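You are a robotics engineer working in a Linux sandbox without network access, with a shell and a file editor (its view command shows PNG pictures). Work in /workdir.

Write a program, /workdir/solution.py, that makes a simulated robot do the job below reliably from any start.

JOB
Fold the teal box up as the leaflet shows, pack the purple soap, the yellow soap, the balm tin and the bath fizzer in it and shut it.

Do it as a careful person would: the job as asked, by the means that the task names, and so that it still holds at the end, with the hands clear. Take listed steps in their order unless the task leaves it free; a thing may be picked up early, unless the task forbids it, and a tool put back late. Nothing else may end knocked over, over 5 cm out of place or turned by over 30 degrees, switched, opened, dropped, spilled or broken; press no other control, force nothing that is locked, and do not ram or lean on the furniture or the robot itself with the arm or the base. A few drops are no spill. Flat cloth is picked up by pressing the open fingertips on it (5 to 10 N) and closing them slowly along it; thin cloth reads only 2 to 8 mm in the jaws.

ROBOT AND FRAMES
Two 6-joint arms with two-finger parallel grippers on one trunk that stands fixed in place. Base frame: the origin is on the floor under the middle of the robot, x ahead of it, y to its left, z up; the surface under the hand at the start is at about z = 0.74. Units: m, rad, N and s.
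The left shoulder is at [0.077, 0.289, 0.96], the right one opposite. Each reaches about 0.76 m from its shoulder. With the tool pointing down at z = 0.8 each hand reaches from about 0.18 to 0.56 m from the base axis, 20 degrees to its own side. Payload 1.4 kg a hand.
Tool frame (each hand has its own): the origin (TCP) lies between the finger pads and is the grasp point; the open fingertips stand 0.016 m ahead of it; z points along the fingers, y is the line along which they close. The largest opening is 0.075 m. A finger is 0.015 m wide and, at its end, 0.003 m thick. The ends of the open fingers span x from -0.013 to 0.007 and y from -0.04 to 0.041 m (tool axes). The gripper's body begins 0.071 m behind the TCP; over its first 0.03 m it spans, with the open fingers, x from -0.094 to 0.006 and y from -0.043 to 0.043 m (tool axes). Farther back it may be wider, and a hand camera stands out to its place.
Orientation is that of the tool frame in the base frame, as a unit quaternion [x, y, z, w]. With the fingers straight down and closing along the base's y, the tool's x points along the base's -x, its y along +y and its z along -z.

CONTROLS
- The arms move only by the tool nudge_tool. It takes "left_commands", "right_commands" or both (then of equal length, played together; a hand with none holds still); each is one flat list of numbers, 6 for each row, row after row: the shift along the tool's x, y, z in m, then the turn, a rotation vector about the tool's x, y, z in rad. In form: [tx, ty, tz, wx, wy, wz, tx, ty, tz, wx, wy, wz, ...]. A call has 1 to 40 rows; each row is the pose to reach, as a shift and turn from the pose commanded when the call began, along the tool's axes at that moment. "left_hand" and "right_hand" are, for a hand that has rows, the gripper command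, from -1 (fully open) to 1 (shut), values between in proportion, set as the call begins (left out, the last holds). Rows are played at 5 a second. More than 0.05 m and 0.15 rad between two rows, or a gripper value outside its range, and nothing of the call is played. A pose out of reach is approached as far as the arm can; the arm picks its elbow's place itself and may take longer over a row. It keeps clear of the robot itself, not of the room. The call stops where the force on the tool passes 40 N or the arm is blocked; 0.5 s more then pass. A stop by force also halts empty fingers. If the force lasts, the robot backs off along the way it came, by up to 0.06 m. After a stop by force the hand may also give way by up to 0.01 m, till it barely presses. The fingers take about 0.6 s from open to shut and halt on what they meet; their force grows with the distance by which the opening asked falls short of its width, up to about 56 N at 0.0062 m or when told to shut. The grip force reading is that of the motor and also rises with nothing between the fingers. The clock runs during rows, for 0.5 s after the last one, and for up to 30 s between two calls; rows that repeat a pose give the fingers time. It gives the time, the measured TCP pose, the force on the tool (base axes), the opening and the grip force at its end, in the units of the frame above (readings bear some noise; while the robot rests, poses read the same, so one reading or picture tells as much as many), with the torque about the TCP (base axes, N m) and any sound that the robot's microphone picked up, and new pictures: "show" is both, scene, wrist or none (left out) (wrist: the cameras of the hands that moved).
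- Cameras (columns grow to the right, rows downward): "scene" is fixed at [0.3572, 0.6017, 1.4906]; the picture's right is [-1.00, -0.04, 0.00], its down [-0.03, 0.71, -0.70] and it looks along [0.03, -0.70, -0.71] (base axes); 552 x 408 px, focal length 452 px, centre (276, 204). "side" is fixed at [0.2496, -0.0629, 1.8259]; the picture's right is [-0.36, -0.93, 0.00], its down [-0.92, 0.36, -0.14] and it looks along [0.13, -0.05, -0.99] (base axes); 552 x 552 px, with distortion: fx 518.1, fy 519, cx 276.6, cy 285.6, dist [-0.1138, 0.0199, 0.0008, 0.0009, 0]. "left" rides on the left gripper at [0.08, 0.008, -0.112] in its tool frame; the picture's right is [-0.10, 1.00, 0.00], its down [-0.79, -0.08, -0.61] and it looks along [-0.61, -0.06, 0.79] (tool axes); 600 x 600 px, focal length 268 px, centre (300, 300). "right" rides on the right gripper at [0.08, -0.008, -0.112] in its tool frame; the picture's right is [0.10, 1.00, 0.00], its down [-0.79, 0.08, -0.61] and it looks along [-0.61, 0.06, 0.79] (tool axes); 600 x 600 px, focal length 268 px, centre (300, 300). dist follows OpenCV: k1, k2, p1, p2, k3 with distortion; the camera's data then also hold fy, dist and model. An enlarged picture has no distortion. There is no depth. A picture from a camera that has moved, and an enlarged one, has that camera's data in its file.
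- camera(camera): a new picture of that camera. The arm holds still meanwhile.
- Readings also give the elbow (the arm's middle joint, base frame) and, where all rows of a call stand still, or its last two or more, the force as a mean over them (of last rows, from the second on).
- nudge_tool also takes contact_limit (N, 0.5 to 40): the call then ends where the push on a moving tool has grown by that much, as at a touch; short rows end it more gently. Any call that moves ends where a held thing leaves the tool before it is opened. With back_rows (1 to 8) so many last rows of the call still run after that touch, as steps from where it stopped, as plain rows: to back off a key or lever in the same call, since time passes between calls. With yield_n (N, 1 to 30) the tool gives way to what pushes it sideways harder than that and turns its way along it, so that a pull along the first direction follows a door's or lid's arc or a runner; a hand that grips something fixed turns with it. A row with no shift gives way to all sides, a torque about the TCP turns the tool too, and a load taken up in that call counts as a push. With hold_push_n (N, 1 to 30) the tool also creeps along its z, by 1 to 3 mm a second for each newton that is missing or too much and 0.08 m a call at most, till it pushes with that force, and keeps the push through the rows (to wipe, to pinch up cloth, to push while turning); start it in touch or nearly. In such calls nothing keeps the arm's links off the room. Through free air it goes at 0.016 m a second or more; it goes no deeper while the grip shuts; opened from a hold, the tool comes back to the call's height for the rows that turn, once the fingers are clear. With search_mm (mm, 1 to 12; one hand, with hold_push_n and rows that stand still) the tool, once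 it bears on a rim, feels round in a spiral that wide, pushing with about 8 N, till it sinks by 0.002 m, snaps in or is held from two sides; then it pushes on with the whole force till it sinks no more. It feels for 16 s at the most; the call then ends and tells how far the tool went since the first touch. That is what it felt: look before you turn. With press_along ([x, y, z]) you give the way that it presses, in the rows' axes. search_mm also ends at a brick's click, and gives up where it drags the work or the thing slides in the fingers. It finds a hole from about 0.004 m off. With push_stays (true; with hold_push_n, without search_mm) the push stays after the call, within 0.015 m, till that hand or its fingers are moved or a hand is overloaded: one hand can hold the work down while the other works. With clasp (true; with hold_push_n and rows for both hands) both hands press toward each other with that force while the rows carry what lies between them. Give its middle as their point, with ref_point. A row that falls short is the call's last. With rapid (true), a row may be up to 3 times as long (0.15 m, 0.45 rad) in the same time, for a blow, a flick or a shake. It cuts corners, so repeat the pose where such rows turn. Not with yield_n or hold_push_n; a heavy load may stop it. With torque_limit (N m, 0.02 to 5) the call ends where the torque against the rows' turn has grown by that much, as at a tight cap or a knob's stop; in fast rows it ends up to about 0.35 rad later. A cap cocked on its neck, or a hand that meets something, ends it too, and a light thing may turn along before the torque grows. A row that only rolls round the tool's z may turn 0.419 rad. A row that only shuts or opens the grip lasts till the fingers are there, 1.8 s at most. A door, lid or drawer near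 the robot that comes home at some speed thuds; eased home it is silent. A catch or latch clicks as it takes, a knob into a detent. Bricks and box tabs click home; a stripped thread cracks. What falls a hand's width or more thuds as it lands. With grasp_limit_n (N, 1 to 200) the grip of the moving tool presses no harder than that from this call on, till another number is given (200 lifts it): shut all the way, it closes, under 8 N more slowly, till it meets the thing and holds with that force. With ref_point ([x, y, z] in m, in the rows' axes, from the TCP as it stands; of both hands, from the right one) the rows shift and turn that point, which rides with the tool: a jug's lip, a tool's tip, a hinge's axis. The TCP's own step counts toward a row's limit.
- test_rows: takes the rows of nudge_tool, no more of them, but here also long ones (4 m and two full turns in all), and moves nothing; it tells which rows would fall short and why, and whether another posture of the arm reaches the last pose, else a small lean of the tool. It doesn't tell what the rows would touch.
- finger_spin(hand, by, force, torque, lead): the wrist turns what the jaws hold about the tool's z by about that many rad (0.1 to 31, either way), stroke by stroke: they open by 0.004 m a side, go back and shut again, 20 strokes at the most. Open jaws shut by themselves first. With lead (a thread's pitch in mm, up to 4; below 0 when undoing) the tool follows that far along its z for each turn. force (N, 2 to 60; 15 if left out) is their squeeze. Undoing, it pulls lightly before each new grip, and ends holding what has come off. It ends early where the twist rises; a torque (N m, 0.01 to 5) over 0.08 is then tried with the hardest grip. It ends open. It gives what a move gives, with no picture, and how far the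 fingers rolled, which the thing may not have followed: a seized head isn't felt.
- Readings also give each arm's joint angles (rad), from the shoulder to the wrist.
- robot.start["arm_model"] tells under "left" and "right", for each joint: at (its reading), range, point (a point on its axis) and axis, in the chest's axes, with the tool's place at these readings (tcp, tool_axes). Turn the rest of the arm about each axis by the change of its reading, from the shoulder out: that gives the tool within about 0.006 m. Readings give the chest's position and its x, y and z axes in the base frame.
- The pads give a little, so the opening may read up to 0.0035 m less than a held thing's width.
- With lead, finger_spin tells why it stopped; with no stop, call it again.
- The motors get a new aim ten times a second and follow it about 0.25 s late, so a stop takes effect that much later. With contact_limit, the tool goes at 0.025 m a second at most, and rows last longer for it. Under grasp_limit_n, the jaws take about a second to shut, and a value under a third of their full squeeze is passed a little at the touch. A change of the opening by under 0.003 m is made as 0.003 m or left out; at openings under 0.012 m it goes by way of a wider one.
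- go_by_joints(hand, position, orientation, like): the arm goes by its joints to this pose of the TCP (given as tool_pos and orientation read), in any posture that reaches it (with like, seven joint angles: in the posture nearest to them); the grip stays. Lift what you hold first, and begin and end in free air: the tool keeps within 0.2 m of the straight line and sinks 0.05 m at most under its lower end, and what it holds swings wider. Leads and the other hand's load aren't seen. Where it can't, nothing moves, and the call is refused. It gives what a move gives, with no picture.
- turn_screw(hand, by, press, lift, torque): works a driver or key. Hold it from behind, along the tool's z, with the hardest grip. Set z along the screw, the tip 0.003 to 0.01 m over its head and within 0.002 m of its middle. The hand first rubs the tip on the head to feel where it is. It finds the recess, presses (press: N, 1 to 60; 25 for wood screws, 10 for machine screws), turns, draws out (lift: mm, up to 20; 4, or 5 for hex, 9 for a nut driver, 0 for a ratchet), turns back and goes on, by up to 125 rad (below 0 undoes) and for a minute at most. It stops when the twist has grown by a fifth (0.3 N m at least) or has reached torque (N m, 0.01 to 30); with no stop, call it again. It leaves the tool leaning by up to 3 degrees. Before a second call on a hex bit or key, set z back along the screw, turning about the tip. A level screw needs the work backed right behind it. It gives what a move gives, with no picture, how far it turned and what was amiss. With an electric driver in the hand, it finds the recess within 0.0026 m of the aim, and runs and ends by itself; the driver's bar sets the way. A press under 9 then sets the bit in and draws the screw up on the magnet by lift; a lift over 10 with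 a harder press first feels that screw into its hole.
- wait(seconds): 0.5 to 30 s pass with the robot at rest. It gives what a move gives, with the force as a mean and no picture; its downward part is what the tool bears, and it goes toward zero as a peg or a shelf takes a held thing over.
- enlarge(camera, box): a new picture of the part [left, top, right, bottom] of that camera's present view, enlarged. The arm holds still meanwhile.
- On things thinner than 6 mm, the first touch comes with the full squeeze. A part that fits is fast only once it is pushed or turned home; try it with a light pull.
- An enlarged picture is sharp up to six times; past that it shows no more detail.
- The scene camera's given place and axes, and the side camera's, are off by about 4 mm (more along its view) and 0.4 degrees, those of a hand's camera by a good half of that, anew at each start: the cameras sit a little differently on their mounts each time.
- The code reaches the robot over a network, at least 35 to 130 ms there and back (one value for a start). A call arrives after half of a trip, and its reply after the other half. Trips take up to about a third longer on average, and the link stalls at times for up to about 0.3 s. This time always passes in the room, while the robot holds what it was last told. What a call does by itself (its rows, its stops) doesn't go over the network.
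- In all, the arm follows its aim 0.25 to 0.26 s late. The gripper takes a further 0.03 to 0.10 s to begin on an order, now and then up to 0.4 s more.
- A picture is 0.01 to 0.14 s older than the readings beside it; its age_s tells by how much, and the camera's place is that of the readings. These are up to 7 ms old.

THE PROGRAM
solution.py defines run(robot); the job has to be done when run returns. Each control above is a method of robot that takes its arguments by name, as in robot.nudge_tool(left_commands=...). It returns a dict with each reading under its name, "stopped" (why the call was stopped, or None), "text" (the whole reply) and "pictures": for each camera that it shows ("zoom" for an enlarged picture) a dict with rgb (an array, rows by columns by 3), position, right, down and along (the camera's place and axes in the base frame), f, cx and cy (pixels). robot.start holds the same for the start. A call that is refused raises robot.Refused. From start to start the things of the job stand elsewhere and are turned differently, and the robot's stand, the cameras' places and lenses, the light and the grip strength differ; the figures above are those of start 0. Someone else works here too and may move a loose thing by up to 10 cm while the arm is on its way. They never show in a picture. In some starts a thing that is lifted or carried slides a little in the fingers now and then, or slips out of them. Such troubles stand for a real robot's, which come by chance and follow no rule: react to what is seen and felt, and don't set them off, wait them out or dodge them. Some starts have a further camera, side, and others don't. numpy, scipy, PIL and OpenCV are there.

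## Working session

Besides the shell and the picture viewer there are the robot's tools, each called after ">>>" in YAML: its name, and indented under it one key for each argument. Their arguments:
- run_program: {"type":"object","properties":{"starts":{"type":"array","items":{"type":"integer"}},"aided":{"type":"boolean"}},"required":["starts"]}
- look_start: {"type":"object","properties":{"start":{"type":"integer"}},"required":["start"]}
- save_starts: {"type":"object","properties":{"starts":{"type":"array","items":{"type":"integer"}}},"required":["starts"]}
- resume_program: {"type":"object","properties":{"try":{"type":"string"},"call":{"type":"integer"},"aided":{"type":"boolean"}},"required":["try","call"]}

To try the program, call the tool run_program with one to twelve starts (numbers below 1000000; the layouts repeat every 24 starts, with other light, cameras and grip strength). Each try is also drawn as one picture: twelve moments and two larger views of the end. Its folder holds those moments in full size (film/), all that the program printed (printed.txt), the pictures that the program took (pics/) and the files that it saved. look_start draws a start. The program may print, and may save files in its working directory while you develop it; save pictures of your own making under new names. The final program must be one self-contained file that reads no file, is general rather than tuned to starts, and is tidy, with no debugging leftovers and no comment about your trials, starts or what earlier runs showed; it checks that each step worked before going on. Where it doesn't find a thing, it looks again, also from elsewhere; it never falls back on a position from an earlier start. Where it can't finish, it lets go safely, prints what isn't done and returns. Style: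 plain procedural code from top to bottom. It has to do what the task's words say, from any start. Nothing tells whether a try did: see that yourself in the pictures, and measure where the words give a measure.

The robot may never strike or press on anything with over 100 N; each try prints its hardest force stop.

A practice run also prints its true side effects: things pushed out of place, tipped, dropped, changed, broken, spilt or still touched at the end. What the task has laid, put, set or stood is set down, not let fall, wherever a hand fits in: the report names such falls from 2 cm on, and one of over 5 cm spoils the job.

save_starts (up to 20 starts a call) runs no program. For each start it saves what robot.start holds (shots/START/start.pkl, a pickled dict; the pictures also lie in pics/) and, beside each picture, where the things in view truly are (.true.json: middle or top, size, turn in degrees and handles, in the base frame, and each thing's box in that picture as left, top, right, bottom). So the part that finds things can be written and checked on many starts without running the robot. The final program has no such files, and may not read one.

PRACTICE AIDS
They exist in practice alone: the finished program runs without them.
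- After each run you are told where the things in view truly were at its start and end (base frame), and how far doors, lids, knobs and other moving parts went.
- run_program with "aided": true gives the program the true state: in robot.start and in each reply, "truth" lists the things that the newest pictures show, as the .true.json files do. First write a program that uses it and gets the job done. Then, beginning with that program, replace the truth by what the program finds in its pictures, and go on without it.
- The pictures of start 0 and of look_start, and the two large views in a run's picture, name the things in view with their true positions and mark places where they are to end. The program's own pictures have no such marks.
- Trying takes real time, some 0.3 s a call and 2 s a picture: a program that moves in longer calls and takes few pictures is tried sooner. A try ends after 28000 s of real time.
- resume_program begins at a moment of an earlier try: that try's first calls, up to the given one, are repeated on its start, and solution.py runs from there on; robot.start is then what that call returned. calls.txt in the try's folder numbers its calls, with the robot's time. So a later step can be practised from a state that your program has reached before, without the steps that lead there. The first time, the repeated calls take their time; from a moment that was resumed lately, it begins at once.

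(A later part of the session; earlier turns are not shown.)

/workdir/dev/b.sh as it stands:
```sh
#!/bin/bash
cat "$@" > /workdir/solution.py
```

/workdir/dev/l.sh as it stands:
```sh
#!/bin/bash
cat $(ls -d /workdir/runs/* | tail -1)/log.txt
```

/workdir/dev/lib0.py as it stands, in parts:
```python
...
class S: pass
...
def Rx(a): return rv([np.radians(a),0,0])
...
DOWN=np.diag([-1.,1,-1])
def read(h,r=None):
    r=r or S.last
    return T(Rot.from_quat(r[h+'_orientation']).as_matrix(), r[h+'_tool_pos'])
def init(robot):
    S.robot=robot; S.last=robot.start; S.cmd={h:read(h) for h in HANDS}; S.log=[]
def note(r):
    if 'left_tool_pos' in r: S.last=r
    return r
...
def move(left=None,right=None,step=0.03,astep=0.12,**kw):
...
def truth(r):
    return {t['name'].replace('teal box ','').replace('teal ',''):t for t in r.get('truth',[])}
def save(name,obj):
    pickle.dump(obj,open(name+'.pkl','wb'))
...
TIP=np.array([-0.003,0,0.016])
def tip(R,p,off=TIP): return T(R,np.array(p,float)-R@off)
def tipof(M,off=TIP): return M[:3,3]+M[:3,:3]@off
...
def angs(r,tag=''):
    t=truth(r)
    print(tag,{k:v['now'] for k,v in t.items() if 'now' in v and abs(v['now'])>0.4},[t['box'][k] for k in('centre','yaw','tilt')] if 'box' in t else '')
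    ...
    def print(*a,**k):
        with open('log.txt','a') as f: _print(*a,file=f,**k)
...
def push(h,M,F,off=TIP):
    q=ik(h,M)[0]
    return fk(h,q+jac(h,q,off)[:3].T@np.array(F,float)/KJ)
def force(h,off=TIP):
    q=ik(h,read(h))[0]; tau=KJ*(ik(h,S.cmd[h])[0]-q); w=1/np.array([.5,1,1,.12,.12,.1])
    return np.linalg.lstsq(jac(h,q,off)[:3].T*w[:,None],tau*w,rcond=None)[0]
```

>>> run_program:
  starts: [8]
  aided: true

```text
start 8: the program ran to its end; ended at 85 s after 41 calls; force stops 0; side effects: gift box is still touched; picture: runs/014_start8/film.png
truly, at the start (base frame, m): teal box middle [0.383, 0.05, 0.741], turned -90.0 degrees; purple soap middle [0.28, 0.381, 0.751], turned 131.0 degrees; teal box inside top [0.385, 0.05, 0.743], turned -90.0 degrees; yellow soap middle [0.314, -0.124, 0.751], turned 79.0 degrees; balm tin middle [0.337, 0.262, 0.75], turned 87.0 degrees; bath fizzer middle [0.252, -0.205, 0.752], turned 98.0 degrees; teal box right front ear middle [0.283, -0.063, 0.741], turned to -0.0 degrees (shut 90.0, open 0.0); teal box right side middle [0.383, -0.063, 0.741], turned to 0.0 degrees (shut 90.0, open 0.0); teal box left front ear middle [0.283, 0.163, 0.741], turned to -0.0 degrees (shut 90.0, open 0.0); teal box left side middle [0.383, 0.163, 0.741], turned to 0.0 degrees (shut 90.0, open 0.0); teal box front wall middle [0.285, 0.05, 0.741], turned to -0.0 degrees (shut 90.0, open 0.0); teal box wall top middle [0.26, 0.05, 0.741], turned to -0.0 degrees (shut 90.0, open 0.0); teal box inner wall middle [0.236, 0.05, 0.741], turned to 0.0 degrees (shut 90.0, open 0.0); teal box right back ear middle [0.481, -0.063, 0.741], turned to 0.0 degrees (shut 90.0, open 0.0); teal box left back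 ear middle [0.481, 0.163, 0.741], turned to 0.0 degrees (shut 90.0, open 0.0); teal box back wall middle [0.482, 0.05, 0.741], turned to -0.0 degrees (shut 90.0, open 0.0)
truly, at the end (base frame, m): teal box middle [0.384, 0.05, 0.741], turned -90.0 degrees; purple soap middle [0.28, 0.381, 0.751], turned 131.0 degrees; teal box inside top [0.385, 0.05, 0.743], turned -90.0 degrees; yellow soap middle [0.314, -0.124, 0.751], turned 79.0 degrees; balm tin middle [0.337, 0.262, 0.75], turned 87.0 degrees; bath fizzer middle [0.252, -0.205, 0.752], turned 98.0 degrees; teal box left side middle [0.384, 0.157, 0.757], turned to 46.5 degrees (shut 90.0, open 0.0); teal box right side middle [0.384, -0.063, 0.742], turned to 0.8 degrees (shut 90.0, open 0.0); teal box front wall middle [0.285, 0.05, 0.742], turned to 0.1 degrees (shut 90.0, open 0.0); teal box left back ear middle [0.482, 0.156, 0.757], turned to 0.0 degrees (shut 90.0, open 0.0); teal box left front ear middle [0.284, 0.157, 0.757], turned to 0.0 degrees (shut 90.0, open 0.0); teal box back wall middle [0.482, 0.05, 0.742], turned to 0.0 degrees (shut 90.0, open 0.0); teal box right front ear middle [0.283, -0.063, 0.742], turned to 0.0 degrees (shut 90.0, open 0.0); teal box right back ear middle [0.481, -0.063, 0.742], turned to 0.0 degrees (shut 90.0, open 0.0); teal box wall top middle [0.261, 0.05, 0.742], turned to -0.0 degrees (shut 90.0, open 0.0); teal box inner wall middle [0.236, 0.05, 0.742], turned to -0.0 degrees (shut 90.0, open 0.0)
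truly, parts that move: teal box right front ear turns from 90 (shut) to 0 (open) degrees: -0 at the start, -0 to -0 on the way, 0 at the end; teal box right side turns from 90 (shut) to 0 (open) degrees: 0 at the start, 0 to 0.8 on the way, 0.8 at the end; teal box left front ear turns from 90 (shut) to 0 (open) degrees: -0 at the start, -0 to -0 on the way, 0 at the end; teal box left side turns from 90 (shut) to 0 (open) degrees: 0 at the start, 0 to 89.2 on the way, 46.5 at the end; teal box front wall turns from 90 (shut) to 0 (open) degrees: -0 at the start, -0 to 0.1 on the way, 0.1 at the end; teal box wall top turns from 90 (shut) to 0 (open) degrees: -0 at the start, -0 to -0 on the way, -0 at the end; teal box inner wall turns from 90 (shut) to 0 (open) degrees: 0 at the start, 0 to 0 on the way, -0 at the end; teal box right back ear turns from 90 (shut) to 0 (open) degrees: 0 at the start, 0 to 0 on the way, 0 at the end
```

```bash
cd /workdir; dev/l.sh
```

```text
hold r t5.7 pos [ 0.3792 -0.0064  0.7572] err [37.  52.5 65.8] [13.  -5.6 -0.6] F [-0.4, -1.7, 24.5] w 0.0
down des 0.200 0.738 tip [0.3826 0.2014 0.7371] [ 0.3 -0.2 -1.2] 0.0 [0.383, 0.05, 0.741] 0
edge des 0.181 0.738 tip [0.3822 0.1814 0.7381] [-0.2 -5.6 -3.1] -0.0 [0.383, 0.05, 0.741] 0
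edge des 0.181 0.738 tip [0.3808 0.1785 0.7391] [  0.1 -14.5  -2.4] -0.0 [0.383, 0.05, 0.741] 0
lift T4.0 des 0.178 0.740 tip [0.3816 0.177  0.744 ] [  0.3 -17.    1.9] 4.4 [0.383, 0.05, 0.741] 0
lift T6.0 des 0.178 0.743 tip [0.3819 0.176  0.7495] [  0.4 -17.3   2.4] 11.7 [0.383, 0.05, 0.741] 0
lift T7.5 des 0.177 0.749 tip [0.3817 0.1741 0.7539] [  0.5 -17.4   2.4] 17.9 [0.383, 0.05, 0.741] 0
lift T8.5 des 0.176 0.753 tip [0.3808 0.1524 0.7792] [  0.5 -13.1  -0.8] 65.6 [0.383, 0.05, 0.741] 0
rel des 0.200 0.765 tip [0.3824 0.1958 0.7665] [-0.   1.7  0.8] 28.7 [0.383, 0.05, 0.741] 0
down des 0.200 0.738 tip [0.3824 0.1991 0.7382] [-0.1  0.6 -0.2] 28.7 [0.383, 0.05, 0.741] 0
in des 0.170 0.739 tip [0.3812 0.1643 0.7392] [ 0.4 -0.9  0.3] 28.7 [0.383, 0.05, 0.741] 0
fold des 0.165 0.765 tip [0.3809 0.1578 0.7604] [-0.8 -0.9  4. ] 52.4 [0.383, 0.05, 0.741] 0
rel des 0.200 0.750 tip [0.3828 0.1956 0.7532] [-0.2  1.7  0.6] 29.1 [0.383, 0.05, 0.741] 0
5s {'left side': 29.1} [[0.383, 0.05, 0.741], -90.0, 0]
down des 0.200 0.738 tip [0.3814 0.1975 0.7379] [-0.1  1.4  0.2] 29.1 [0.383, 0.05, 0.741] 0
in des 0.170 0.739 tip [0.3791 0.1642 0.7388] [-0.1 -0.6  0.6] 29.1 [0.383, 0.05, 0.741] 0
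fold des 0.155 0.772 tip [0.3805 0.1533 0.7614] [-0.4 -2.2  5.3] 56.8 [0.383, 0.05, 0.742] 1
rel des 0.200 0.750 tip [0.381 0.198 0.753] [0.3 0.7 0.6] 29.1 [0.384, 0.05, 0.741] 0
5s {'left side': 29.1, 'right side': 0.5} [[0.384, 0.05, 0.741], -90.0, 0]
down des 0.200 0.738 tip [0.3816 0.1985 0.7406] [ 0.2  0.6 -0.4] 29.1 [0.384, 0.05, 0.741] 0
in des 0.170 0.739 tip [0.3791 0.165  0.7399] [ 0.7 -1.5 -0.1] 29.1 [0.384, 0.05, 0.741] 0
fold des 0.140 0.775 tip [0.3815 0.1476 0.7608] [-0.2 -5.6  4.8] 63.7 [0.384, 0.05, 0.743] 1
rel des 0.200 0.750 tip [0.3824 0.1989 0.7504] [0.1 0.8 1.3] 30.9 [0.384, 0.05, 0.741] 0
5s {'left side': 30.9, 'right side': 0.8} [[0.384, 0.05, 0.741], -90.0, 0]
down des 0.200 0.738 tip [0.3804 0.1996 0.7379] [0.6 0.4 0.1] 30.9 [0.384, 0.05, 0.741] 0
in des 0.170 0.739 tip [0.3792 0.1639 0.7394] [ 0.3 -0.8  0.1] 30.9 [0.384, 0.05, 0.741] 0
fold des 0.125 0.775 tip [0.3821 0.138  0.7597] [ 0.3 -8.   4.1] 89.2 [0.384, 0.05, 0.741] 0
rel des 0.200 0.750 tip [0.3821 0.1998 0.7508] [0.1 0.2 0.5] 43.1 [0.384, 0.05, 0.741] 0
5s {'left side': 43.1, 'right side': 0.8} [[0.384, 0.05, 0.741], -90.0, 0]
down des 0.200 0.738 tip [0.3795 0.2006 0.7384] [ 0.6 -0.3 -0.7] 43.1 [0.384, 0.05, 0.741] 0
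in des 0.170 0.739 tip [0.3798 0.1646 0.7392] [-0.  -1.   0.1] 43.1 [0.384, 0.05, 0.741] 0
fold des 0.110 0.775 tip [0.3831 0.1026 0.7812] [ 0.2 -3.1  1. ] 80.9 [0.384, 0.05, 0.741] 0
rel des 0.200 0.750 tip [0.383  0.1964 0.7544] [-0.2  1.  -0.1] 46.2 [0.384, 0.05, 0.741] 0
5s {'left side': 46.5, 'right side': 0.8} [[0.384, 0.05, 0.741], -90.0, 0]
```

```bash
cd /workdir; cat > dev/e9.py <<'E'
def run(robot):
    init(robot)
    S.cmd=pickle.load(open('/workdir/runs/014_start8/log.pkl','rb'))[-1][0]
    RR=Rx(20)@DOWN; H=tip(RR,[0.383,0.0,0.742])
    R=Rx(-58)@DOWN; off=TIP+[0,0.039,0]
    def P(a,r,F):
        c,s=np.cos(np.radians(a)),np.sin(np.radians(a))
        return push('left',tip(R,[0.383,0.139+r*c+0.002*s,0.739+r*s-0.002*c],off),[0,-F*s,F*c],off)
    def go(path,tag,step=0.01):
        r=move(left=path,step=step,show='wrist'); t=truth(r)
        print(tag,'tip',tipof(read('left'),off),force('left',off).round(1),t['left side']['now'] if 'left side' in t else None,t['box']['centre'],t['box']['tilt'])
    for A,F,hold in ((115,6,0),(135,6,0),(135,6,10),(155,7,0),(175,8,0),(180,15,0),(180,15,15)):
        go(P(0,0.045,0),'start',0.02)
        go([P(a,0.030,F*min(1,a/90)) for a in np.linspace(30,A,8)],'fold %d'%A)
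        if hold: robot.wait(seconds=hold); angs(robot.camera(camera='left'),'held')
        go([P(a,0.033,0) for a in np.linspace(A,30,6)],'rel',0.02)
    robot.wait(seconds=30); angs(robot.camera(camera='left'),'30s')
    robot.wait(seconds=30); angs(robot.camera(camera='left'),'60s')
    save('log',S.log)
E
dev/b.sh dev/lib0.py dev/e9.py
```

```text
(no output)
```

>>> resume_program:
  try: "014_start8"
  call: 41
  aided: true

```text
start 8: the program ran to its end; ended at 225 s after 29 calls; force stops 0; side effects: gift box is still touched; gift box left side is still touched; picture: runs/015_start8/film.png
truly, at the start (base frame, m): teal box middle [0.383, 0.05, 0.741], turned -90.0 degrees; purple soap middle [0.28, 0.381, 0.751], turned 131.0 degrees; teal box inside top [0.385, 0.05, 0.743], turned -90.0 degrees; yellow soap middle [0.314, -0.124, 0.751], turned 79.0 degrees; balm tin middle [0.337, 0.262, 0.75], turned 87.0 degrees; bath fizzer middle [0.252, -0.205, 0.752], turned 98.0 degrees; teal box right front ear middle [0.283, -0.063, 0.741], turned to -0.0 degrees (shut 90.0, open 0.0); teal box right side middle [0.383, -0.063, 0.741], turned to 0.0 degrees (shut 90.0, open 0.0); teal box left front ear middle [0.283, 0.163, 0.741], turned to -0.0 degrees (shut 90.0, open 0.0); teal box left side middle [0.383, 0.163, 0.741], turned to 0.0 degrees (shut 90.0, open 0.0); teal box front wall middle [0.285, 0.05, 0.741], turned to -0.0 degrees (shut 90.0, open 0.0); teal box wall top middle [0.26, 0.05, 0.741], turned to -0.0 degrees (shut 90.0, open 0.0); teal box inner wall middle [0.236, 0.05, 0.741], turned to 0.0 degrees (shut 90.0, open 0.0); teal box right back ear middle [0.481, -0.063, 0.741], turned to 0.0 degrees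 (shut 90.0, open 0.0); teal box left back ear middle [0.481, 0.163, 0.741], turned to 0.0 degrees (shut 90.0, open 0.0); teal box back wall middle [0.482, 0.05, 0.741], turned to -0.0 degrees (shut 90.0, open 0.0)
truly, at the end (base frame, m): teal box middle [0.384, 0.05, 0.741], turned -90.0 degrees; purple soap middle [0.28, 0.381, 0.751], turned 131.0 degrees; teal box inside top [0.385, 0.05, 0.743], turned -90.0 degrees; yellow soap middle [0.314, -0.124, 0.751], turned 79.0 degrees; balm tin middle [0.337, 0.262, 0.75], turned 87.0 degrees; bath fizzer middle [0.252, -0.205, 0.752], turned 98.0 degrees; teal box left side middle [0.384, 0.161, 0.752], turned to 27.8 degrees (shut 90.0, open 0.0); teal box right side middle [0.383, -0.063, 0.742], turned to 0.8 degrees (shut 90.0, open 0.0); teal box front wall middle [0.285, 0.05, 0.742], turned to 0.0 degrees (shut 90.0, open 0.0); teal box left front ear middle [0.284, 0.161, 0.751], turned to -2.1 degrees (shut 90.0, open 0.0); teal box left back ear middle [0.482, 0.161, 0.751], turned to -2.3 degrees (shut 90.0, open 0.0); teal box back wall middle [0.482, 0.05, 0.741], turned to 0.0 degrees (shut 90.0, open 0.0); teal box right front ear middle [0.283, -0.063, 0.742], turned to 0.0 degrees (shut 90.0, open 0.0); teal box right back ear middle [0.481, -0.063, 0.742], turned to 0.0 degrees (shut 90.0, open 0.0); teal box wall top middle [0.261, 0.05, 0.742], turned to -0.0 degrees (shut 90.0, open 0.0); teal box inner wall middle [0.236, 0.051, 0.742], turned to -0.0 degrees (shut 90.0, open 0.0)
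truly, parts that move: teal box right front ear turns from 90 (shut) to 0 (open) degrees: -0 at the start, -0 to -0 on the way, 0 at the end; teal box right side turns from 90 (shut) to 0 (open) degrees: 0 at the start, 0 to 0.8 on the way, 0.8 at the end; teal box left front ear turns from 90 (shut) to 0 (open) degrees: -0 at the start, -16.2 to -0 on the way, -2.1 at the end; teal box left side turns from 90 (shut) to 0 (open) degrees: 0 at the start, 0 to 142.8 on the way, 27.8 at the end; teal box front wall turns from 90 (shut) to 0 (open) degrees: -0 at the start, -0 to 0.1 on the way, 0 at the end; teal box wall top turns from 90 (shut) to 0 (open) degrees: -0 at the start, -0 to -0 on the way, -0 at the end; teal box inner wall turns from 90 (shut) to 0 (open) degrees: 0 at the start, 0 to 0 on the way, -0 at the end; teal box right back ear turns from 90 (shut) to 0 (open) degrees: 0 at the start, 0 to 0 on the way, 0 at the end
```

```bash
cd /workdir; dev/l.sh
```

```text
start tip [0.3868 0.1849 0.7438] [-0.1 -1.3 -1.7] 46.5 [0.384, 0.05, 0.741] 0
fold 115 tip [0.3801 0.1252 0.7665] [-0.1 -4.3 -2.9] 116.4 [0.384, 0.05, 0.741] 0
rel tip [0.3807 0.168  0.7569] [ 0.2 -0.  -0.1] 62.1 [0.384, 0.05, 0.741] 0
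start tip [0.3813 0.1825 0.7408] [-0.   0.4  0.1] 62.1 [0.384, 0.05, 0.741] 0
fold 135 tip [0.3794 0.1212 0.7626] [ 1.  -6.  -5.4] 126.6 [0.384, 0.05, 0.741] 0
rel tip [0.3818 0.1678 0.7559] [0.1 0.3 0.5] 66.5 [0.384, 0.05, 0.741] 0
start tip [0.3813 0.1828 0.7398] [0.1 0.5 0.6] 66.4 [0.384, 0.05, 0.741] 0
fold 135 tip [0.3796 0.117  0.7638] [ 0.3 -3.9 -4.9] 131.4 [0.384, 0.05, 0.741] 0
held {'left side': 131.5, 'right side': 0.8} [[0.384, 0.05, 0.741], -90.0, 0]
rel tip [0.3813 0.1652 0.756 ] [-0.5  1.6  0.7] 77.9 [0.384, 0.05, 0.741] 0
start tip [0.3831 0.1812 0.7407] [-0.3  0.9  0.1] 77.9 [0.384, 0.05, 0.741] 0
fold 155 tip [0.3791 0.1118 0.7629] [ 1.  -5.3 -9.8] 137.4 [0.384, 0.05, 0.741] 0
rel tip [0.3808 0.1646 0.7578] [-0.4  1.3 -0.3] 79.8 [0.384, 0.05, 0.741] 0
start tip [0.3827 0.1809 0.7408] [-0.3  0.9 -0.2] 79.8 [0.384, 0.05, 0.741] 0
fold 175 tip [0.3778 0.1082 0.7606] [  1.8  -5.1 -14. ] 142.8 [0.384, 0.05, 0.741] 0
rel tip [0.3814 0.1647 0.7573] [-0.1  1.2 -0.2] 82.2 [0.384, 0.05, 0.741] 0
start tip [0.3818 0.1799 0.7406] [-0.3  1.6  0.5] 82.2 [0.384, 0.05, 0.741] 0
fold 180 tip [0.3727 0.0971 0.7719] [  3.   -1.4 -20.5] 93.4 [0.384, 0.05, 0.741] 0
rel tip [0.3783 0.1616 0.7617] [ 0.3  1.7 -1. ] 35.6 [0.384, 0.05, 0.741] 0
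start tip [0.3789 0.1748 0.747 ] [ 0.2  2.4 -0.9] 11.6 [0.384, 0.05, 0.741] 0
fold 180 tip [0.3742 0.1156 0.7381] [  1.5  -2.3 -14. ] 15.6 [0.384, 0.05, 0.741] 0
held {'right side': 0.8, 'left side': 15.5, 'left front ear': -1.1, 'left back ear': -1.2} [[0.384, 0.05, 0.741], -90.0, 0]
rel tip [0.3822 0.1665 0.757 ] [0.  0.8 0.6] 27.8 [0.384, 0.05, 0.741] 0
30s {'left side': 27.8, 'right side': 0.8, 'left front ear': -2.1, 'left back ear': -2.3} [[0.384, 0.05, 0.741], -90.0, 0]
60s {'left side': 27.8, 'right side': 0.8, 'left front ear': -2.1, 'left back ear': -2.3} [[0.384, 0.05, 0.741], -90.0, 0]
```

```bash
cd /workdir; cat > dev/e9.py <<'E'
def run(robot):
    init(robot)
    S.cmd=pickle.load(open('/workdir/runs/014_start8/log.pkl','rb'))[-1][0]
    R=Rx(-58)@DOWN; off=TIP+[0,0.039,0]
    def P(a,r,F):
        c,s=np.cos(np.radians(a)),np.sin(np.radians(a))
        return push('left',tip(R,[0.383,0.139+r*c+0.002*s,0.739+r*s-0.002*c],off),[0,-F*s,F*c],off)
    def go(path,tag,step=0.01):
        r=move(left=path,step=step,show='wrist'); t=truth(r)
        return '%s %s F%s'%(tag,t['left side']['now'],force('left',off).round(1))
    for A,F,hold in ((90,4,10),(90,4,30),(90,4,90),(145,8,0),(145,8,5),(145,8,10),(145,8,30),(145,8,60),(145,8,90)):
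        move(left=P(0,0.045,0),step=0.02)
        s=go([P(a,0.028,F*min(1,a/90)) for a in np.linspace(30,A,8)],'fold %d'%A)
        while hold>0: note(robot.wait(seconds=min(30,hold))); hold-=30
        s+=' held %s t%.0f '%(truth(robot.camera(camera='left'))['left side']['now'],S.last['t'])
        print(s,go([P(a,0.030,0) for a in np.linspace(A,30,6)],'rel',0.02))
    save('log',S.log)
E
dev/b.sh dev/lib0.py dev/e9.py
```

```text
(no output)
```

>>> resume_program:
  try: "014_start8"
  call: 41
  aided: true

```text
start 8: the program ran to its end; ended at 478 s after 49 calls; force stops 0; side effects: gift box is still touched; picture: runs/016_start8/film.png
truly, at the start (base frame, m): teal box middle [0.383, 0.05, 0.741], turned -90.0 degrees; purple soap middle [0.28, 0.381, 0.751], turned 131.0 degrees; teal box inside top [0.385, 0.05, 0.743], turned -90.0 degrees; yellow soap middle [0.314, -0.124, 0.751], turned 79.0 degrees; balm tin middle [0.337, 0.262, 0.75], turned 87.0 degrees; bath fizzer middle [0.252, -0.205, 0.752], turned 98.0 degrees; teal box right front ear middle [0.283, -0.063, 0.741], turned to -0.0 degrees (shut 90.0, open 0.0); teal box right side middle [0.383, -0.063, 0.741], turned to 0.0 degrees (shut 90.0, open 0.0); teal box left front ear middle [0.283, 0.163, 0.741], turned to -0.0 degrees (shut 90.0, open 0.0); teal box left side middle [0.383, 0.163, 0.741], turned to 0.0 degrees (shut 90.0, open 0.0); teal box front wall middle [0.285, 0.05, 0.741], turned to -0.0 degrees (shut 90.0, open 0.0); teal box wall top middle [0.26, 0.05, 0.741], turned to -0.0 degrees (shut 90.0, open 0.0); teal box inner wall middle [0.236, 0.05, 0.741], turned to 0.0 degrees (shut 90.0, open 0.0); teal box right back ear middle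 [0.481, -0.063, 0.741], turned to 0.0 degrees (shut 90.0, open 0.0); teal box left back ear middle [0.481, 0.163, 0.741], turned to 0.0 degrees (shut 90.0, open 0.0); teal box back wall middle [0.482, 0.05, 0.741], turned to -0.0 degrees (shut 90.0, open 0.0)
truly, at the end (base frame, m): teal box middle [0.384, 0.05, 0.741], turned -90.0 degrees; purple soap middle [0.28, 0.381, 0.751], turned 131.0 degrees; teal box inside top [0.386, 0.05, 0.743], turned -90.0 degrees; yellow soap middle [0.314, -0.124, 0.751], turned 79.0 degrees; balm tin middle [0.337, 0.262, 0.75], turned 87.0 degrees; bath fizzer middle [0.252, -0.205, 0.752], turned 98.0 degrees; teal box left side middle [0.384, 0.145, 0.763], turned to 81.4 degrees (shut 90.0, open 0.0); teal box right side middle [0.384, -0.063, 0.742], turned to 0.7 degrees (shut 90.0, open 0.0); teal box left front ear middle [0.284, 0.145, 0.763], turned to -1.1 degrees (shut 90.0, open 0.0); teal box left back ear middle [0.482, 0.145, 0.763], turned to -1.1 degrees (shut 90.0, open 0.0); teal box front wall middle [0.286, 0.05, 0.742], turned to 0.0 degrees (shut 90.0, open 0.0); teal box back wall middle [0.482, 0.049, 0.741], turned to 0.0 degrees (shut 90.0, open 0.0); teal box right front ear middle [0.283, -0.063, 0.742], turned to 0.0 degrees (shut 90.0, open 0.0); teal box right back ear middle [0.481, -0.063, 0.742], turned to 0.0 degrees (shut 90.0, open 0.0); teal box wall top middle [0.261, 0.05, 0.742], turned to -0.0 degrees (shut 90.0, open 0.0); teal box inner wall middle [0.236, 0.05, 0.742], turned to -0.0 degrees (shut 90.0, open 0.0)
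truly, parts that move: teal box right front ear turns from 90 (shut) to 0 (open) degrees: -0 at the start, -0 to -0 on the way, 0 at the end; teal box right side turns from 90 (shut) to 0 (open) degrees: 0 at the start, 0 to 0.8 on the way, 0.7 at the end; teal box left front ear turns from 90 (shut) to 0 (open) degrees: -0 at the start, -4.9 to -0 on the way, -1.1 at the end; teal box left side turns from 90 (shut) to 0 (open) degrees: 0 at the start, 0 to 136.7 on the way, 81.4 at the end; teal box front wall turns from 90 (shut) to 0 (open) degrees: -0 at the start, -0 to 0.1 on the way, 0 at the end; teal box wall top turns from 90 (shut) to 0 (open) degrees: -0 at the start, -0 to -0 on the way, -0 at the end; teal box inner wall turns from 90 (shut) to 0 (open) degrees: 0 at the start, 0 to 0 on the way, -0 at the end; teal box right back ear turns from 90 (shut) to 0 (open) degrees: 0 at the start, 0 to 0 on the way, 0 at the end
```

```bash
cd /workdir; dev/l.sh
```

```text
fold 90 92.9 F[-0.1 -3.  -0.4] held 92.9 t99  rel 61.6 F[ 0.1 -0.1  0.2]
fold 90 92.7 F[-0.4 -3.2 -0.8] held 92.9 t136  rel 61.6 F[0.4 0.5 0.5]
fold 90 94.1 F[-0.3 -2.5 -0.3] held 94.1 t233  rel 61.6 F[-0.   0.7  0.8]
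fold 145 135.3 F[ 0.9 -4.7 -8.1] held 135.3 t241  rel 70.2 F[-0.5  1.  -0.4]
fold 145 136.3 F[ 0.9 -4.5 -8.3] held 136.4 t253  rel 80.2 F[-0.1  1.1 -0. ]
fold 145 136.0 F[ 1.  -4.3 -8.2] held 136.0 t271  rel 80.9 F[-0.1  0.9 -0.5]
fold 145 136.1 F[ 0.9 -4.  -8.1] held 136.2 t309  rel 81.0 F[-0.3  1.  -0.4]
fold 145 136.5 F[ 0.9 -4.  -8.2] held 136.7 t377  rel 81.4 F[-0.   1.4 -0.1]
fold 145 136.0 F[ 1.1 -3.9 -8. ] held 136.3 t476  rel 81.4 F[-0.2  1.2 -0.5]
```

```bash
cd /workdir; for r in 011 014 015 016; do d=$(ls -d runs/${r}_*); stat -c '%y %n' $d/solution.py $d/log.txt $d/film.png $d/*.pkl 2>/dev/null | cut -c12-19,36-; done; for g in egl osmesa; do MUJOCO_GL=$g python3 -c "
import mujoco
m=mujoco.MjModel.from_xml_string('<mujoco><worldbody><geom size=\"1\"/></worldbody></mujoco>');r=mujoco.Renderer(m,64,64);print('ok')" 2>&1 | tail -1; done
```

```text
00:24:59 runs/011_start8/solution.py
00:27:21 runs/011_start8/log.txt
00:00:00 runs/011_start8/film.png
00:27:28 runs/011_start8/D.pkl
00:32:38 runs/014_start8/solution.py
00:35:04 runs/014_start8/log.txt
00:00:00 runs/014_start8/film.png
00:35:04 runs/014_start8/log.pkl
00:36:13 runs/015_start8/solution.py
00:43:25 runs/015_start8/log.txt
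00:00:00 runs/015_start8/film.png
00:43:25 runs/015_start8/log.pkl
01:07:01 runs/016_start8/solution.py
01:19:56 runs/016_start8/log.txt
00:00:00 runs/016_start8/film.png
01:19:56 runs/016_start8/log.pkl
AttributeError: 'NoneType' object has no attribute 'eglQueryString'
AttributeError: 'NoneType' object has no attribute 'glGetError'
```

```bash
cd /workdir; cat > /tmp/a.py <<'E'
import pickle,numpy as np,cv2
def proj(p,P):
    d=P-p['position']; z=d@p['along']; x=d@p['right']/z; y=d@p['down']/z
    if 'dist' in p:
        k1,k2,p1,p2,k3=p['dist']; r=x*x+y*y; g=1+k1*r+k2*r*r+k3*r**3
        x,y=x*g+2*p1*x*y+p2*(r+2*x*x),y*g+p1*(r+2*y*y)+2*p2*x*y
    return p['cx']+p['f']*x-.5,p['cy']+p.get('fy',p['f'])*y-.5
res=0.003; X,Y=np.meshgrid(np.arange(0.9,0.05,-res),np.arange(0.6,-0.6,-res),indexing='ij'); P=np.stack([X,Y,X*0+0.74],-1)
ims=[]
for s in range(12):
    d=pickle.load(open(f'shots/{s}/start.pkl','rb')); p=d['pictures']['side']
    u,v=proj(p,P); im=cv2.remap(p['rgb'],u.astype('f4'),v.astype('f4'),1)[...,::-1].copy()
    for x in (0.2,0.4,0.6): im[int((0.9-x)/res),::6]=(0,0,255)
    for y in (-0.3,0,0.3): im[::6,int((0.6-y)/res)]=(0,0,255)
    cv2.putText(im,str(s),(3,20),0,0.7,(0,255,255),2); ims.append(im)
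cv2.imwrite('/tmp/s.png',np.vstack([np.hstack(ims[i:i+4]) for i in (0,4,8)]))
E
python3 /tmp/a.py
```

```text
(no output)
```

View /tmp/s.png

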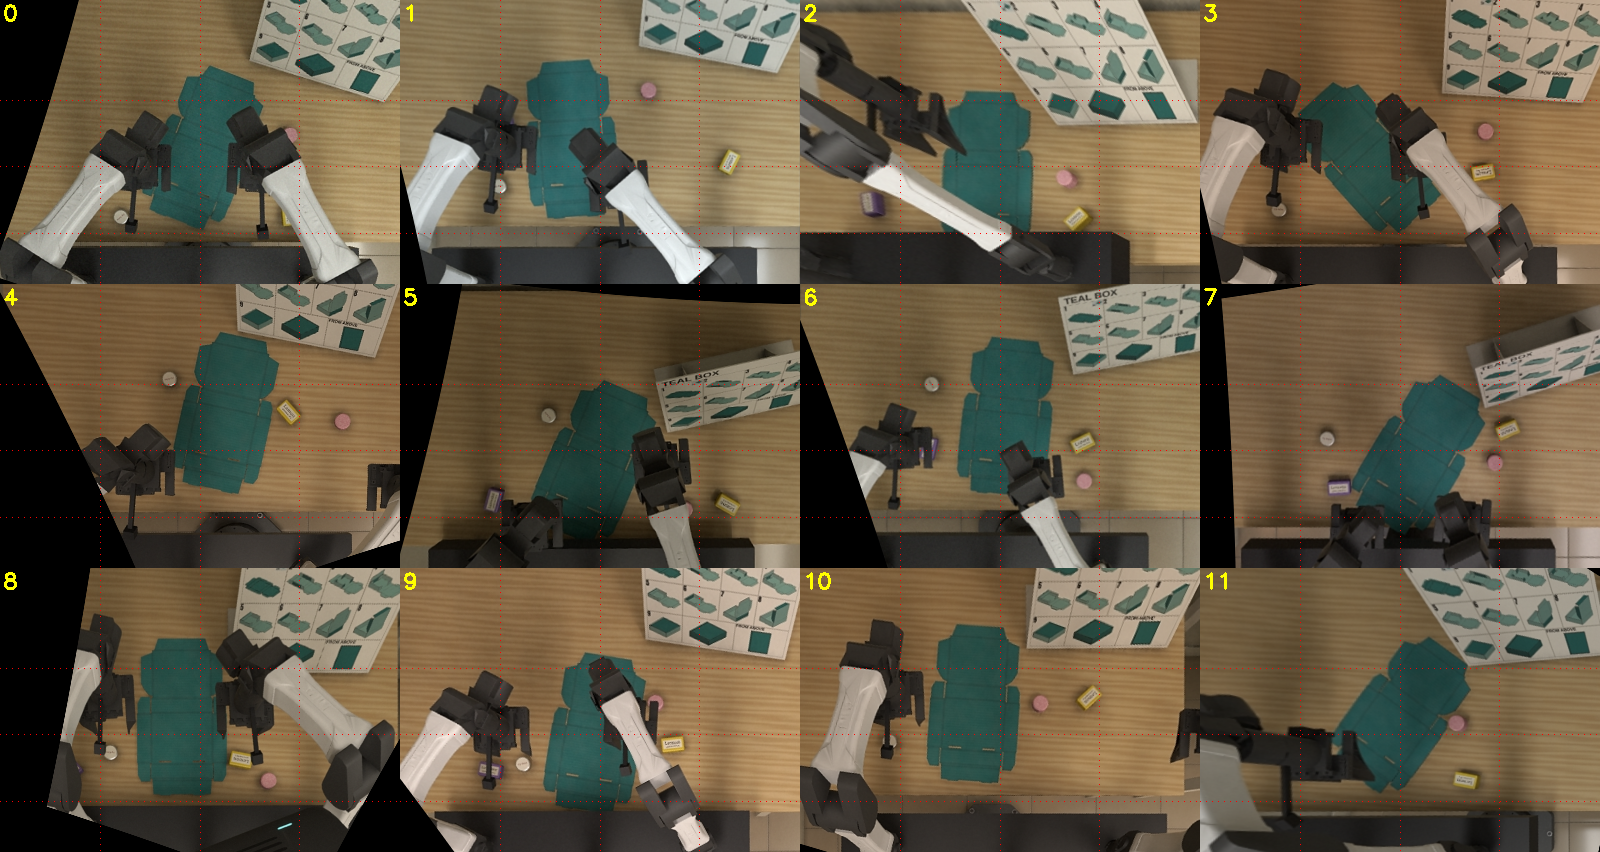

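```bash
cd /workdir; ls; ls dev runs; cat dev/lib0.py; cat dev/b.sh dev/l.sh
```

```text
dev
pics
runs
shots
solution.py
start0
dev:
b.sh
e1.py
e2.py
e3.py
e4.py
e5.py
e6.py
e7.py
e8.py
e9.py
l.sh
lib0.py
sheet.py

runs:
002_start0
003_start8
004_start8
005_start8
006_start8
007_start8
008_start8
009_start8
010_start8
011_start8
012_start8
013_start8
014_start8
015_start8
016_start8
import numpy as np, pickle, time
from scipy.spatial.transform import Rotation as Rot
np.set_printoptions(precision=4, suppress=True, linewidth=200)
HANDS=('left','right')
class S: pass
def T(R,p):
    M=np.eye(4); M[:3,:3]=R; M[:3,3]=p; return M
def rv(v): return Rot.from_rotvec(v).as_matrix()
def Rx(a): return rv([np.radians(a),0,0])
def Ry(a): return rv([0,np.radians(a),0])
def Rz(a): return rv([0,0,np.radians(a)])
DOWN=np.diag([-1.,1,-1])
def read(h,r=None):
    r=r or S.last
    return T(Rot.from_quat(r[h+'_orientation']).as_matrix(), r[h+'_tool_pos'])
def init(robot):
    S.robot=robot; S.last=robot.start; S.cmd={h:read(h) for h in HANDS}; S.log=[]
def note(r):
    if 'left_tool_pos' in r: S.last=r
    return r
def interp(A,B,t):
    w=Rot.from_matrix(A[:3,:3].T@B[:3,:3]).as_rotvec()
    return T(A[:3,:3]@rv(w*t),A[:3,3]+(B[:3,3]-A[:3,3])*t)
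def move(left=None,right=None,step=0.03,astep=0.12,**kw):
    P={h:(p if isinstance(p,list) else [p]) for h,p in (('left',left),('right',right)) if p is not None}
    n=max(len(p) for p in P.values())
    rows={h:[] for h in P}; prev={h:S.cmd[h] for h in P}
    for i in range(n):
        tg={h:P[h][min(i,len(P[h])-1)] for h in P}
        k=1
        for h in P:
            d=np.linalg.norm(tg[h][:3,3]-prev[h][:3,3]); a=Rot.from_matrix(prev[h][:3,:3].T@tg[h][:3,:3]).magnitude()
            k=max(k,int(np.ceil(d/step-1e-6)),int(np.ceil(a/astep-1e-6)))
        for h in P:
            rows[h]+=[interp(prev[h],tg[h],(j+1)/k) for j in range(k)]; prev[h]=tg[h]
    N=len(next(iter(rows.values())))
    for s in range(0,N,40):
        a={}
        for h in P:
            L=[]
            for M in rows[h][s:s+40]:
                D=np.linalg.inv(S.cmd[h])@M
                L+=list(D[:3,3])+list(Rot.from_matrix(D[:3,:3]).as_rotvec())
            a[h+'_commands']=[float(x) for x in L]
        k2=dict(kw)
        if s+40<N: k2.pop('show',None)
        r=note(S.robot.nudge_tool(**a,**k2))
        for h in P: S.cmd[h]=rows[h][s:s+40][-1]
        S.log.append(({h:S.cmd[h].copy() for h in HANDS},{k:v for k,v in r.items() if k!='pictures'}))
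        if r['stopped'] or 'out of reach' in r['text']:
            print('STOPPED',r['stopped'],[l for l in r['text'].split('\n') if 'reach' in l])
            for h in P: S.cmd[h]=read(h)
            break
    return r
def rep(tag,hs=HANDS):
    r=S.last
    for h in hs:
        M=read(h); C=S.cmd[h]
        print(tag,h[0],'t%.1f'%r['t'],'pos',M[:3,3],'err',((M[:3,3]-C[:3,3])*1000).round(1),np.degrees(Rot.from_matrix(M[:3,:3]@C[:3,:3].T).as_rotvec()).round(1),'F',r[h+'_ft_force'],'w',r[h+'_grip_width'])
def truth(r):
    return {t['name'].replace('teal box ','').replace('teal ',''):t for t in r.get('truth',[])}
def save(name,obj):
    pickle.dump(obj,open(name+'.pkl','wb'))
SIDE={'left':1,'right':-1}
QLO=np.array([-2.583,-1.536,0.035,-1.536,0.035,-2.059]); QHI=np.array([3.019,2.059,3.054,1.536,3.107,2.059])
def ik(h,M):
    s=SIDE[h]; R=M[:3,:3]
    w5=M[:3,3]-R@[0.044,0,0.1663]-[0.06,0.3*s,0.96]
    yaw=np.arctan2(w5[1],w5[0]); A=rv([0,0,yaw]); L=A.T@R; d=L[:,2]
    phi=np.arctan2(d[0],d[2])%(2*np.pi); lat=np.arcsin(np.clip(d[1],-1,1))
    u=np.hypot(w5[0],w5[1])-0.02-0.074*np.sin(phi); w=w5[2]-0.074*np.cos(phi)
    r=np.hypot(u,w); a,b=0.264,0.25224
    c=(r*r-a*a-b*b)/(2*a*b); over=max(0,r-a-b)
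    e=np.arccos(np.clip(c,-1,1)); q2=np.arctan2(u,w)-np.arctan2(b*np.sin(e),a+b*np.cos(e)); q3=e+0.24017
    B=rv([0,phi,0])@rv([-lat,0,0]); x=B.T@L[:,0]; roll=np.arctan2(x[1],x[0])
    return np.array([-s*yaw,q2,q3,phi-q2-q3,np.pi/2+s*lat,-s*roll]),r
def margin(h,M):
    q,r=ik(h,M)
    return min(np.degrees(np.min(np.minimum(q-QLO,QHI-q))),(0.5162-r)*500)
def frame(z,x):
    z=np.array(z,float); z/=np.linalg.norm(z); x=np.array(x,float); x=x-z*(x@z); x/=np.linalg.norm(x)
    return np.c_[x,np.cross(z,x),z]
TIP=np.array([-0.003,0,0.016])
def tip(R,p,off=TIP): return T(R,np.array(p,float)-R@off)
def tipof(M,off=TIP): return M[:3,3]+M[:3,:3]@off
def px(p,X):
    d=np.array(X)-p['position']; z=d@p['along']; return p['cx']+p['f']*(d@p['right'])/z, p['cy']+p['f']*(d@p['down'])/z
def zoom(cam,X,half):
    p=S.robot.start['pictures'][cam]; u,v=px(p,X); H,W=p['rgb'].shape[:2]; hh=half*H/W
    return S.robot.enlarge(camera=cam,box=[int(max(0,u-half)),int(max(0,v-hh)),int(min(W,u+half)),int(min(H,v+hh))])
def angs(r,tag=''):
    t=truth(r)
    print(tag,{k:v['now'] for k,v in t.items() if 'now' in v and abs(v['now'])>0.4},[t['box'][k] for k in('centre','yaw','tilt')] if 'box' in t else '')
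def fk(h,q):
    s=SIDE[h]; A=rv([0,0,-s*q[0]]); phi=q[1]+q[2]+q[3]; f=q[1]+q[2]-0.24017
    u=0.02+0.264*np.sin(q[1])+0.25224*np.sin(f)+0.074*np.sin(phi); w=0.264*np.cos(q[1])+0.25224*np.cos(f)+0.074*np.cos(phi)
    R=A@rv([0,phi,0])@rv([-s*(q[4]-np.pi/2),0,0])@rv([0,0,-s*q[5]])
    return T(R,A@[u,0,w]+[0.06,0.3*s,0.96]+R@[0.044,0,0.1663])
def jpath(h,B,n=8):
    a=ik(h,S.cmd[h])[0]; b=ik(h,B)[0]
    if margin(h,B)<1: print('!! margin',h,margin(h,B),ik(h,B))
    return [fk(h,a+(b-a)*(i+1)/n) for i in range(n)]
def jmove(left=None,right=None,**kw):
    kw.setdefault('step',0.045); kw.setdefault('astep',0.14)
    return move(left=None if left is None else jpath('left',left),right=None if right is None else jpath('right',right),**kw)
def settle(left=None,right=None,n=2,**kw):
    G={h:g for h,g in (('left',left),('right',right)) if g is not None}
    for i in range(n):
        C={}
        for h,g in G.items():
            C[h]=S.cmd[h].copy(); C[h][:3,3]+=0.8*(g[:3,3]-read(h)[:3,3])
        r=move(**C,**(kw if i==n-1 else {}))
    return r
_print=print
if __name__!='__main__':
    def print(*a,**k):
        with open('log.txt','a') as f: _print(*a,file=f,**k)
def jac(h,q,off=np.zeros(3)):
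    M=fk(h,q); J=np.zeros((6,6))
    for i in range(6):
        d=np.zeros(6); d[i]=1e-5; N=fk(h,q+d)
        J[:3,i]=(tipof(N,off)-tipof(M,off))/1e-5; J[3:,i]=Rot.from_matrix(N[:3,:3]@M[:3,:3].T).as_rotvec()/1e-5
    return J
def joints(h,r=None): return np.delete(np.array((r or S.last)[h+'_joint angles']),2)
KJ=np.array([75,75,75,11,11,10.])
def push(h,M,F,off=TIP):
    q=ik(h,M)[0]
    return fk(h,q+jac(h,q,off)[:3].T@np.array(F,float)/KJ)
def force(h,off=TIP):
    q=ik(h,read(h))[0]; tau=KJ*(ik(h,S.cmd[h])[0]-q); w=1/np.array([.5,1,1,.12,.12,.1])
    return np.linalg.lstsq(jac(h,q,off)[:3].T*w[:,None],tau*w,rcond=None)[0]
#!/bin/bash
cat "$@" > /workdir/solution.py
#!/bin/bash
cat $(ls -d /workdir/runs/* | tail -1)/log.txt
```

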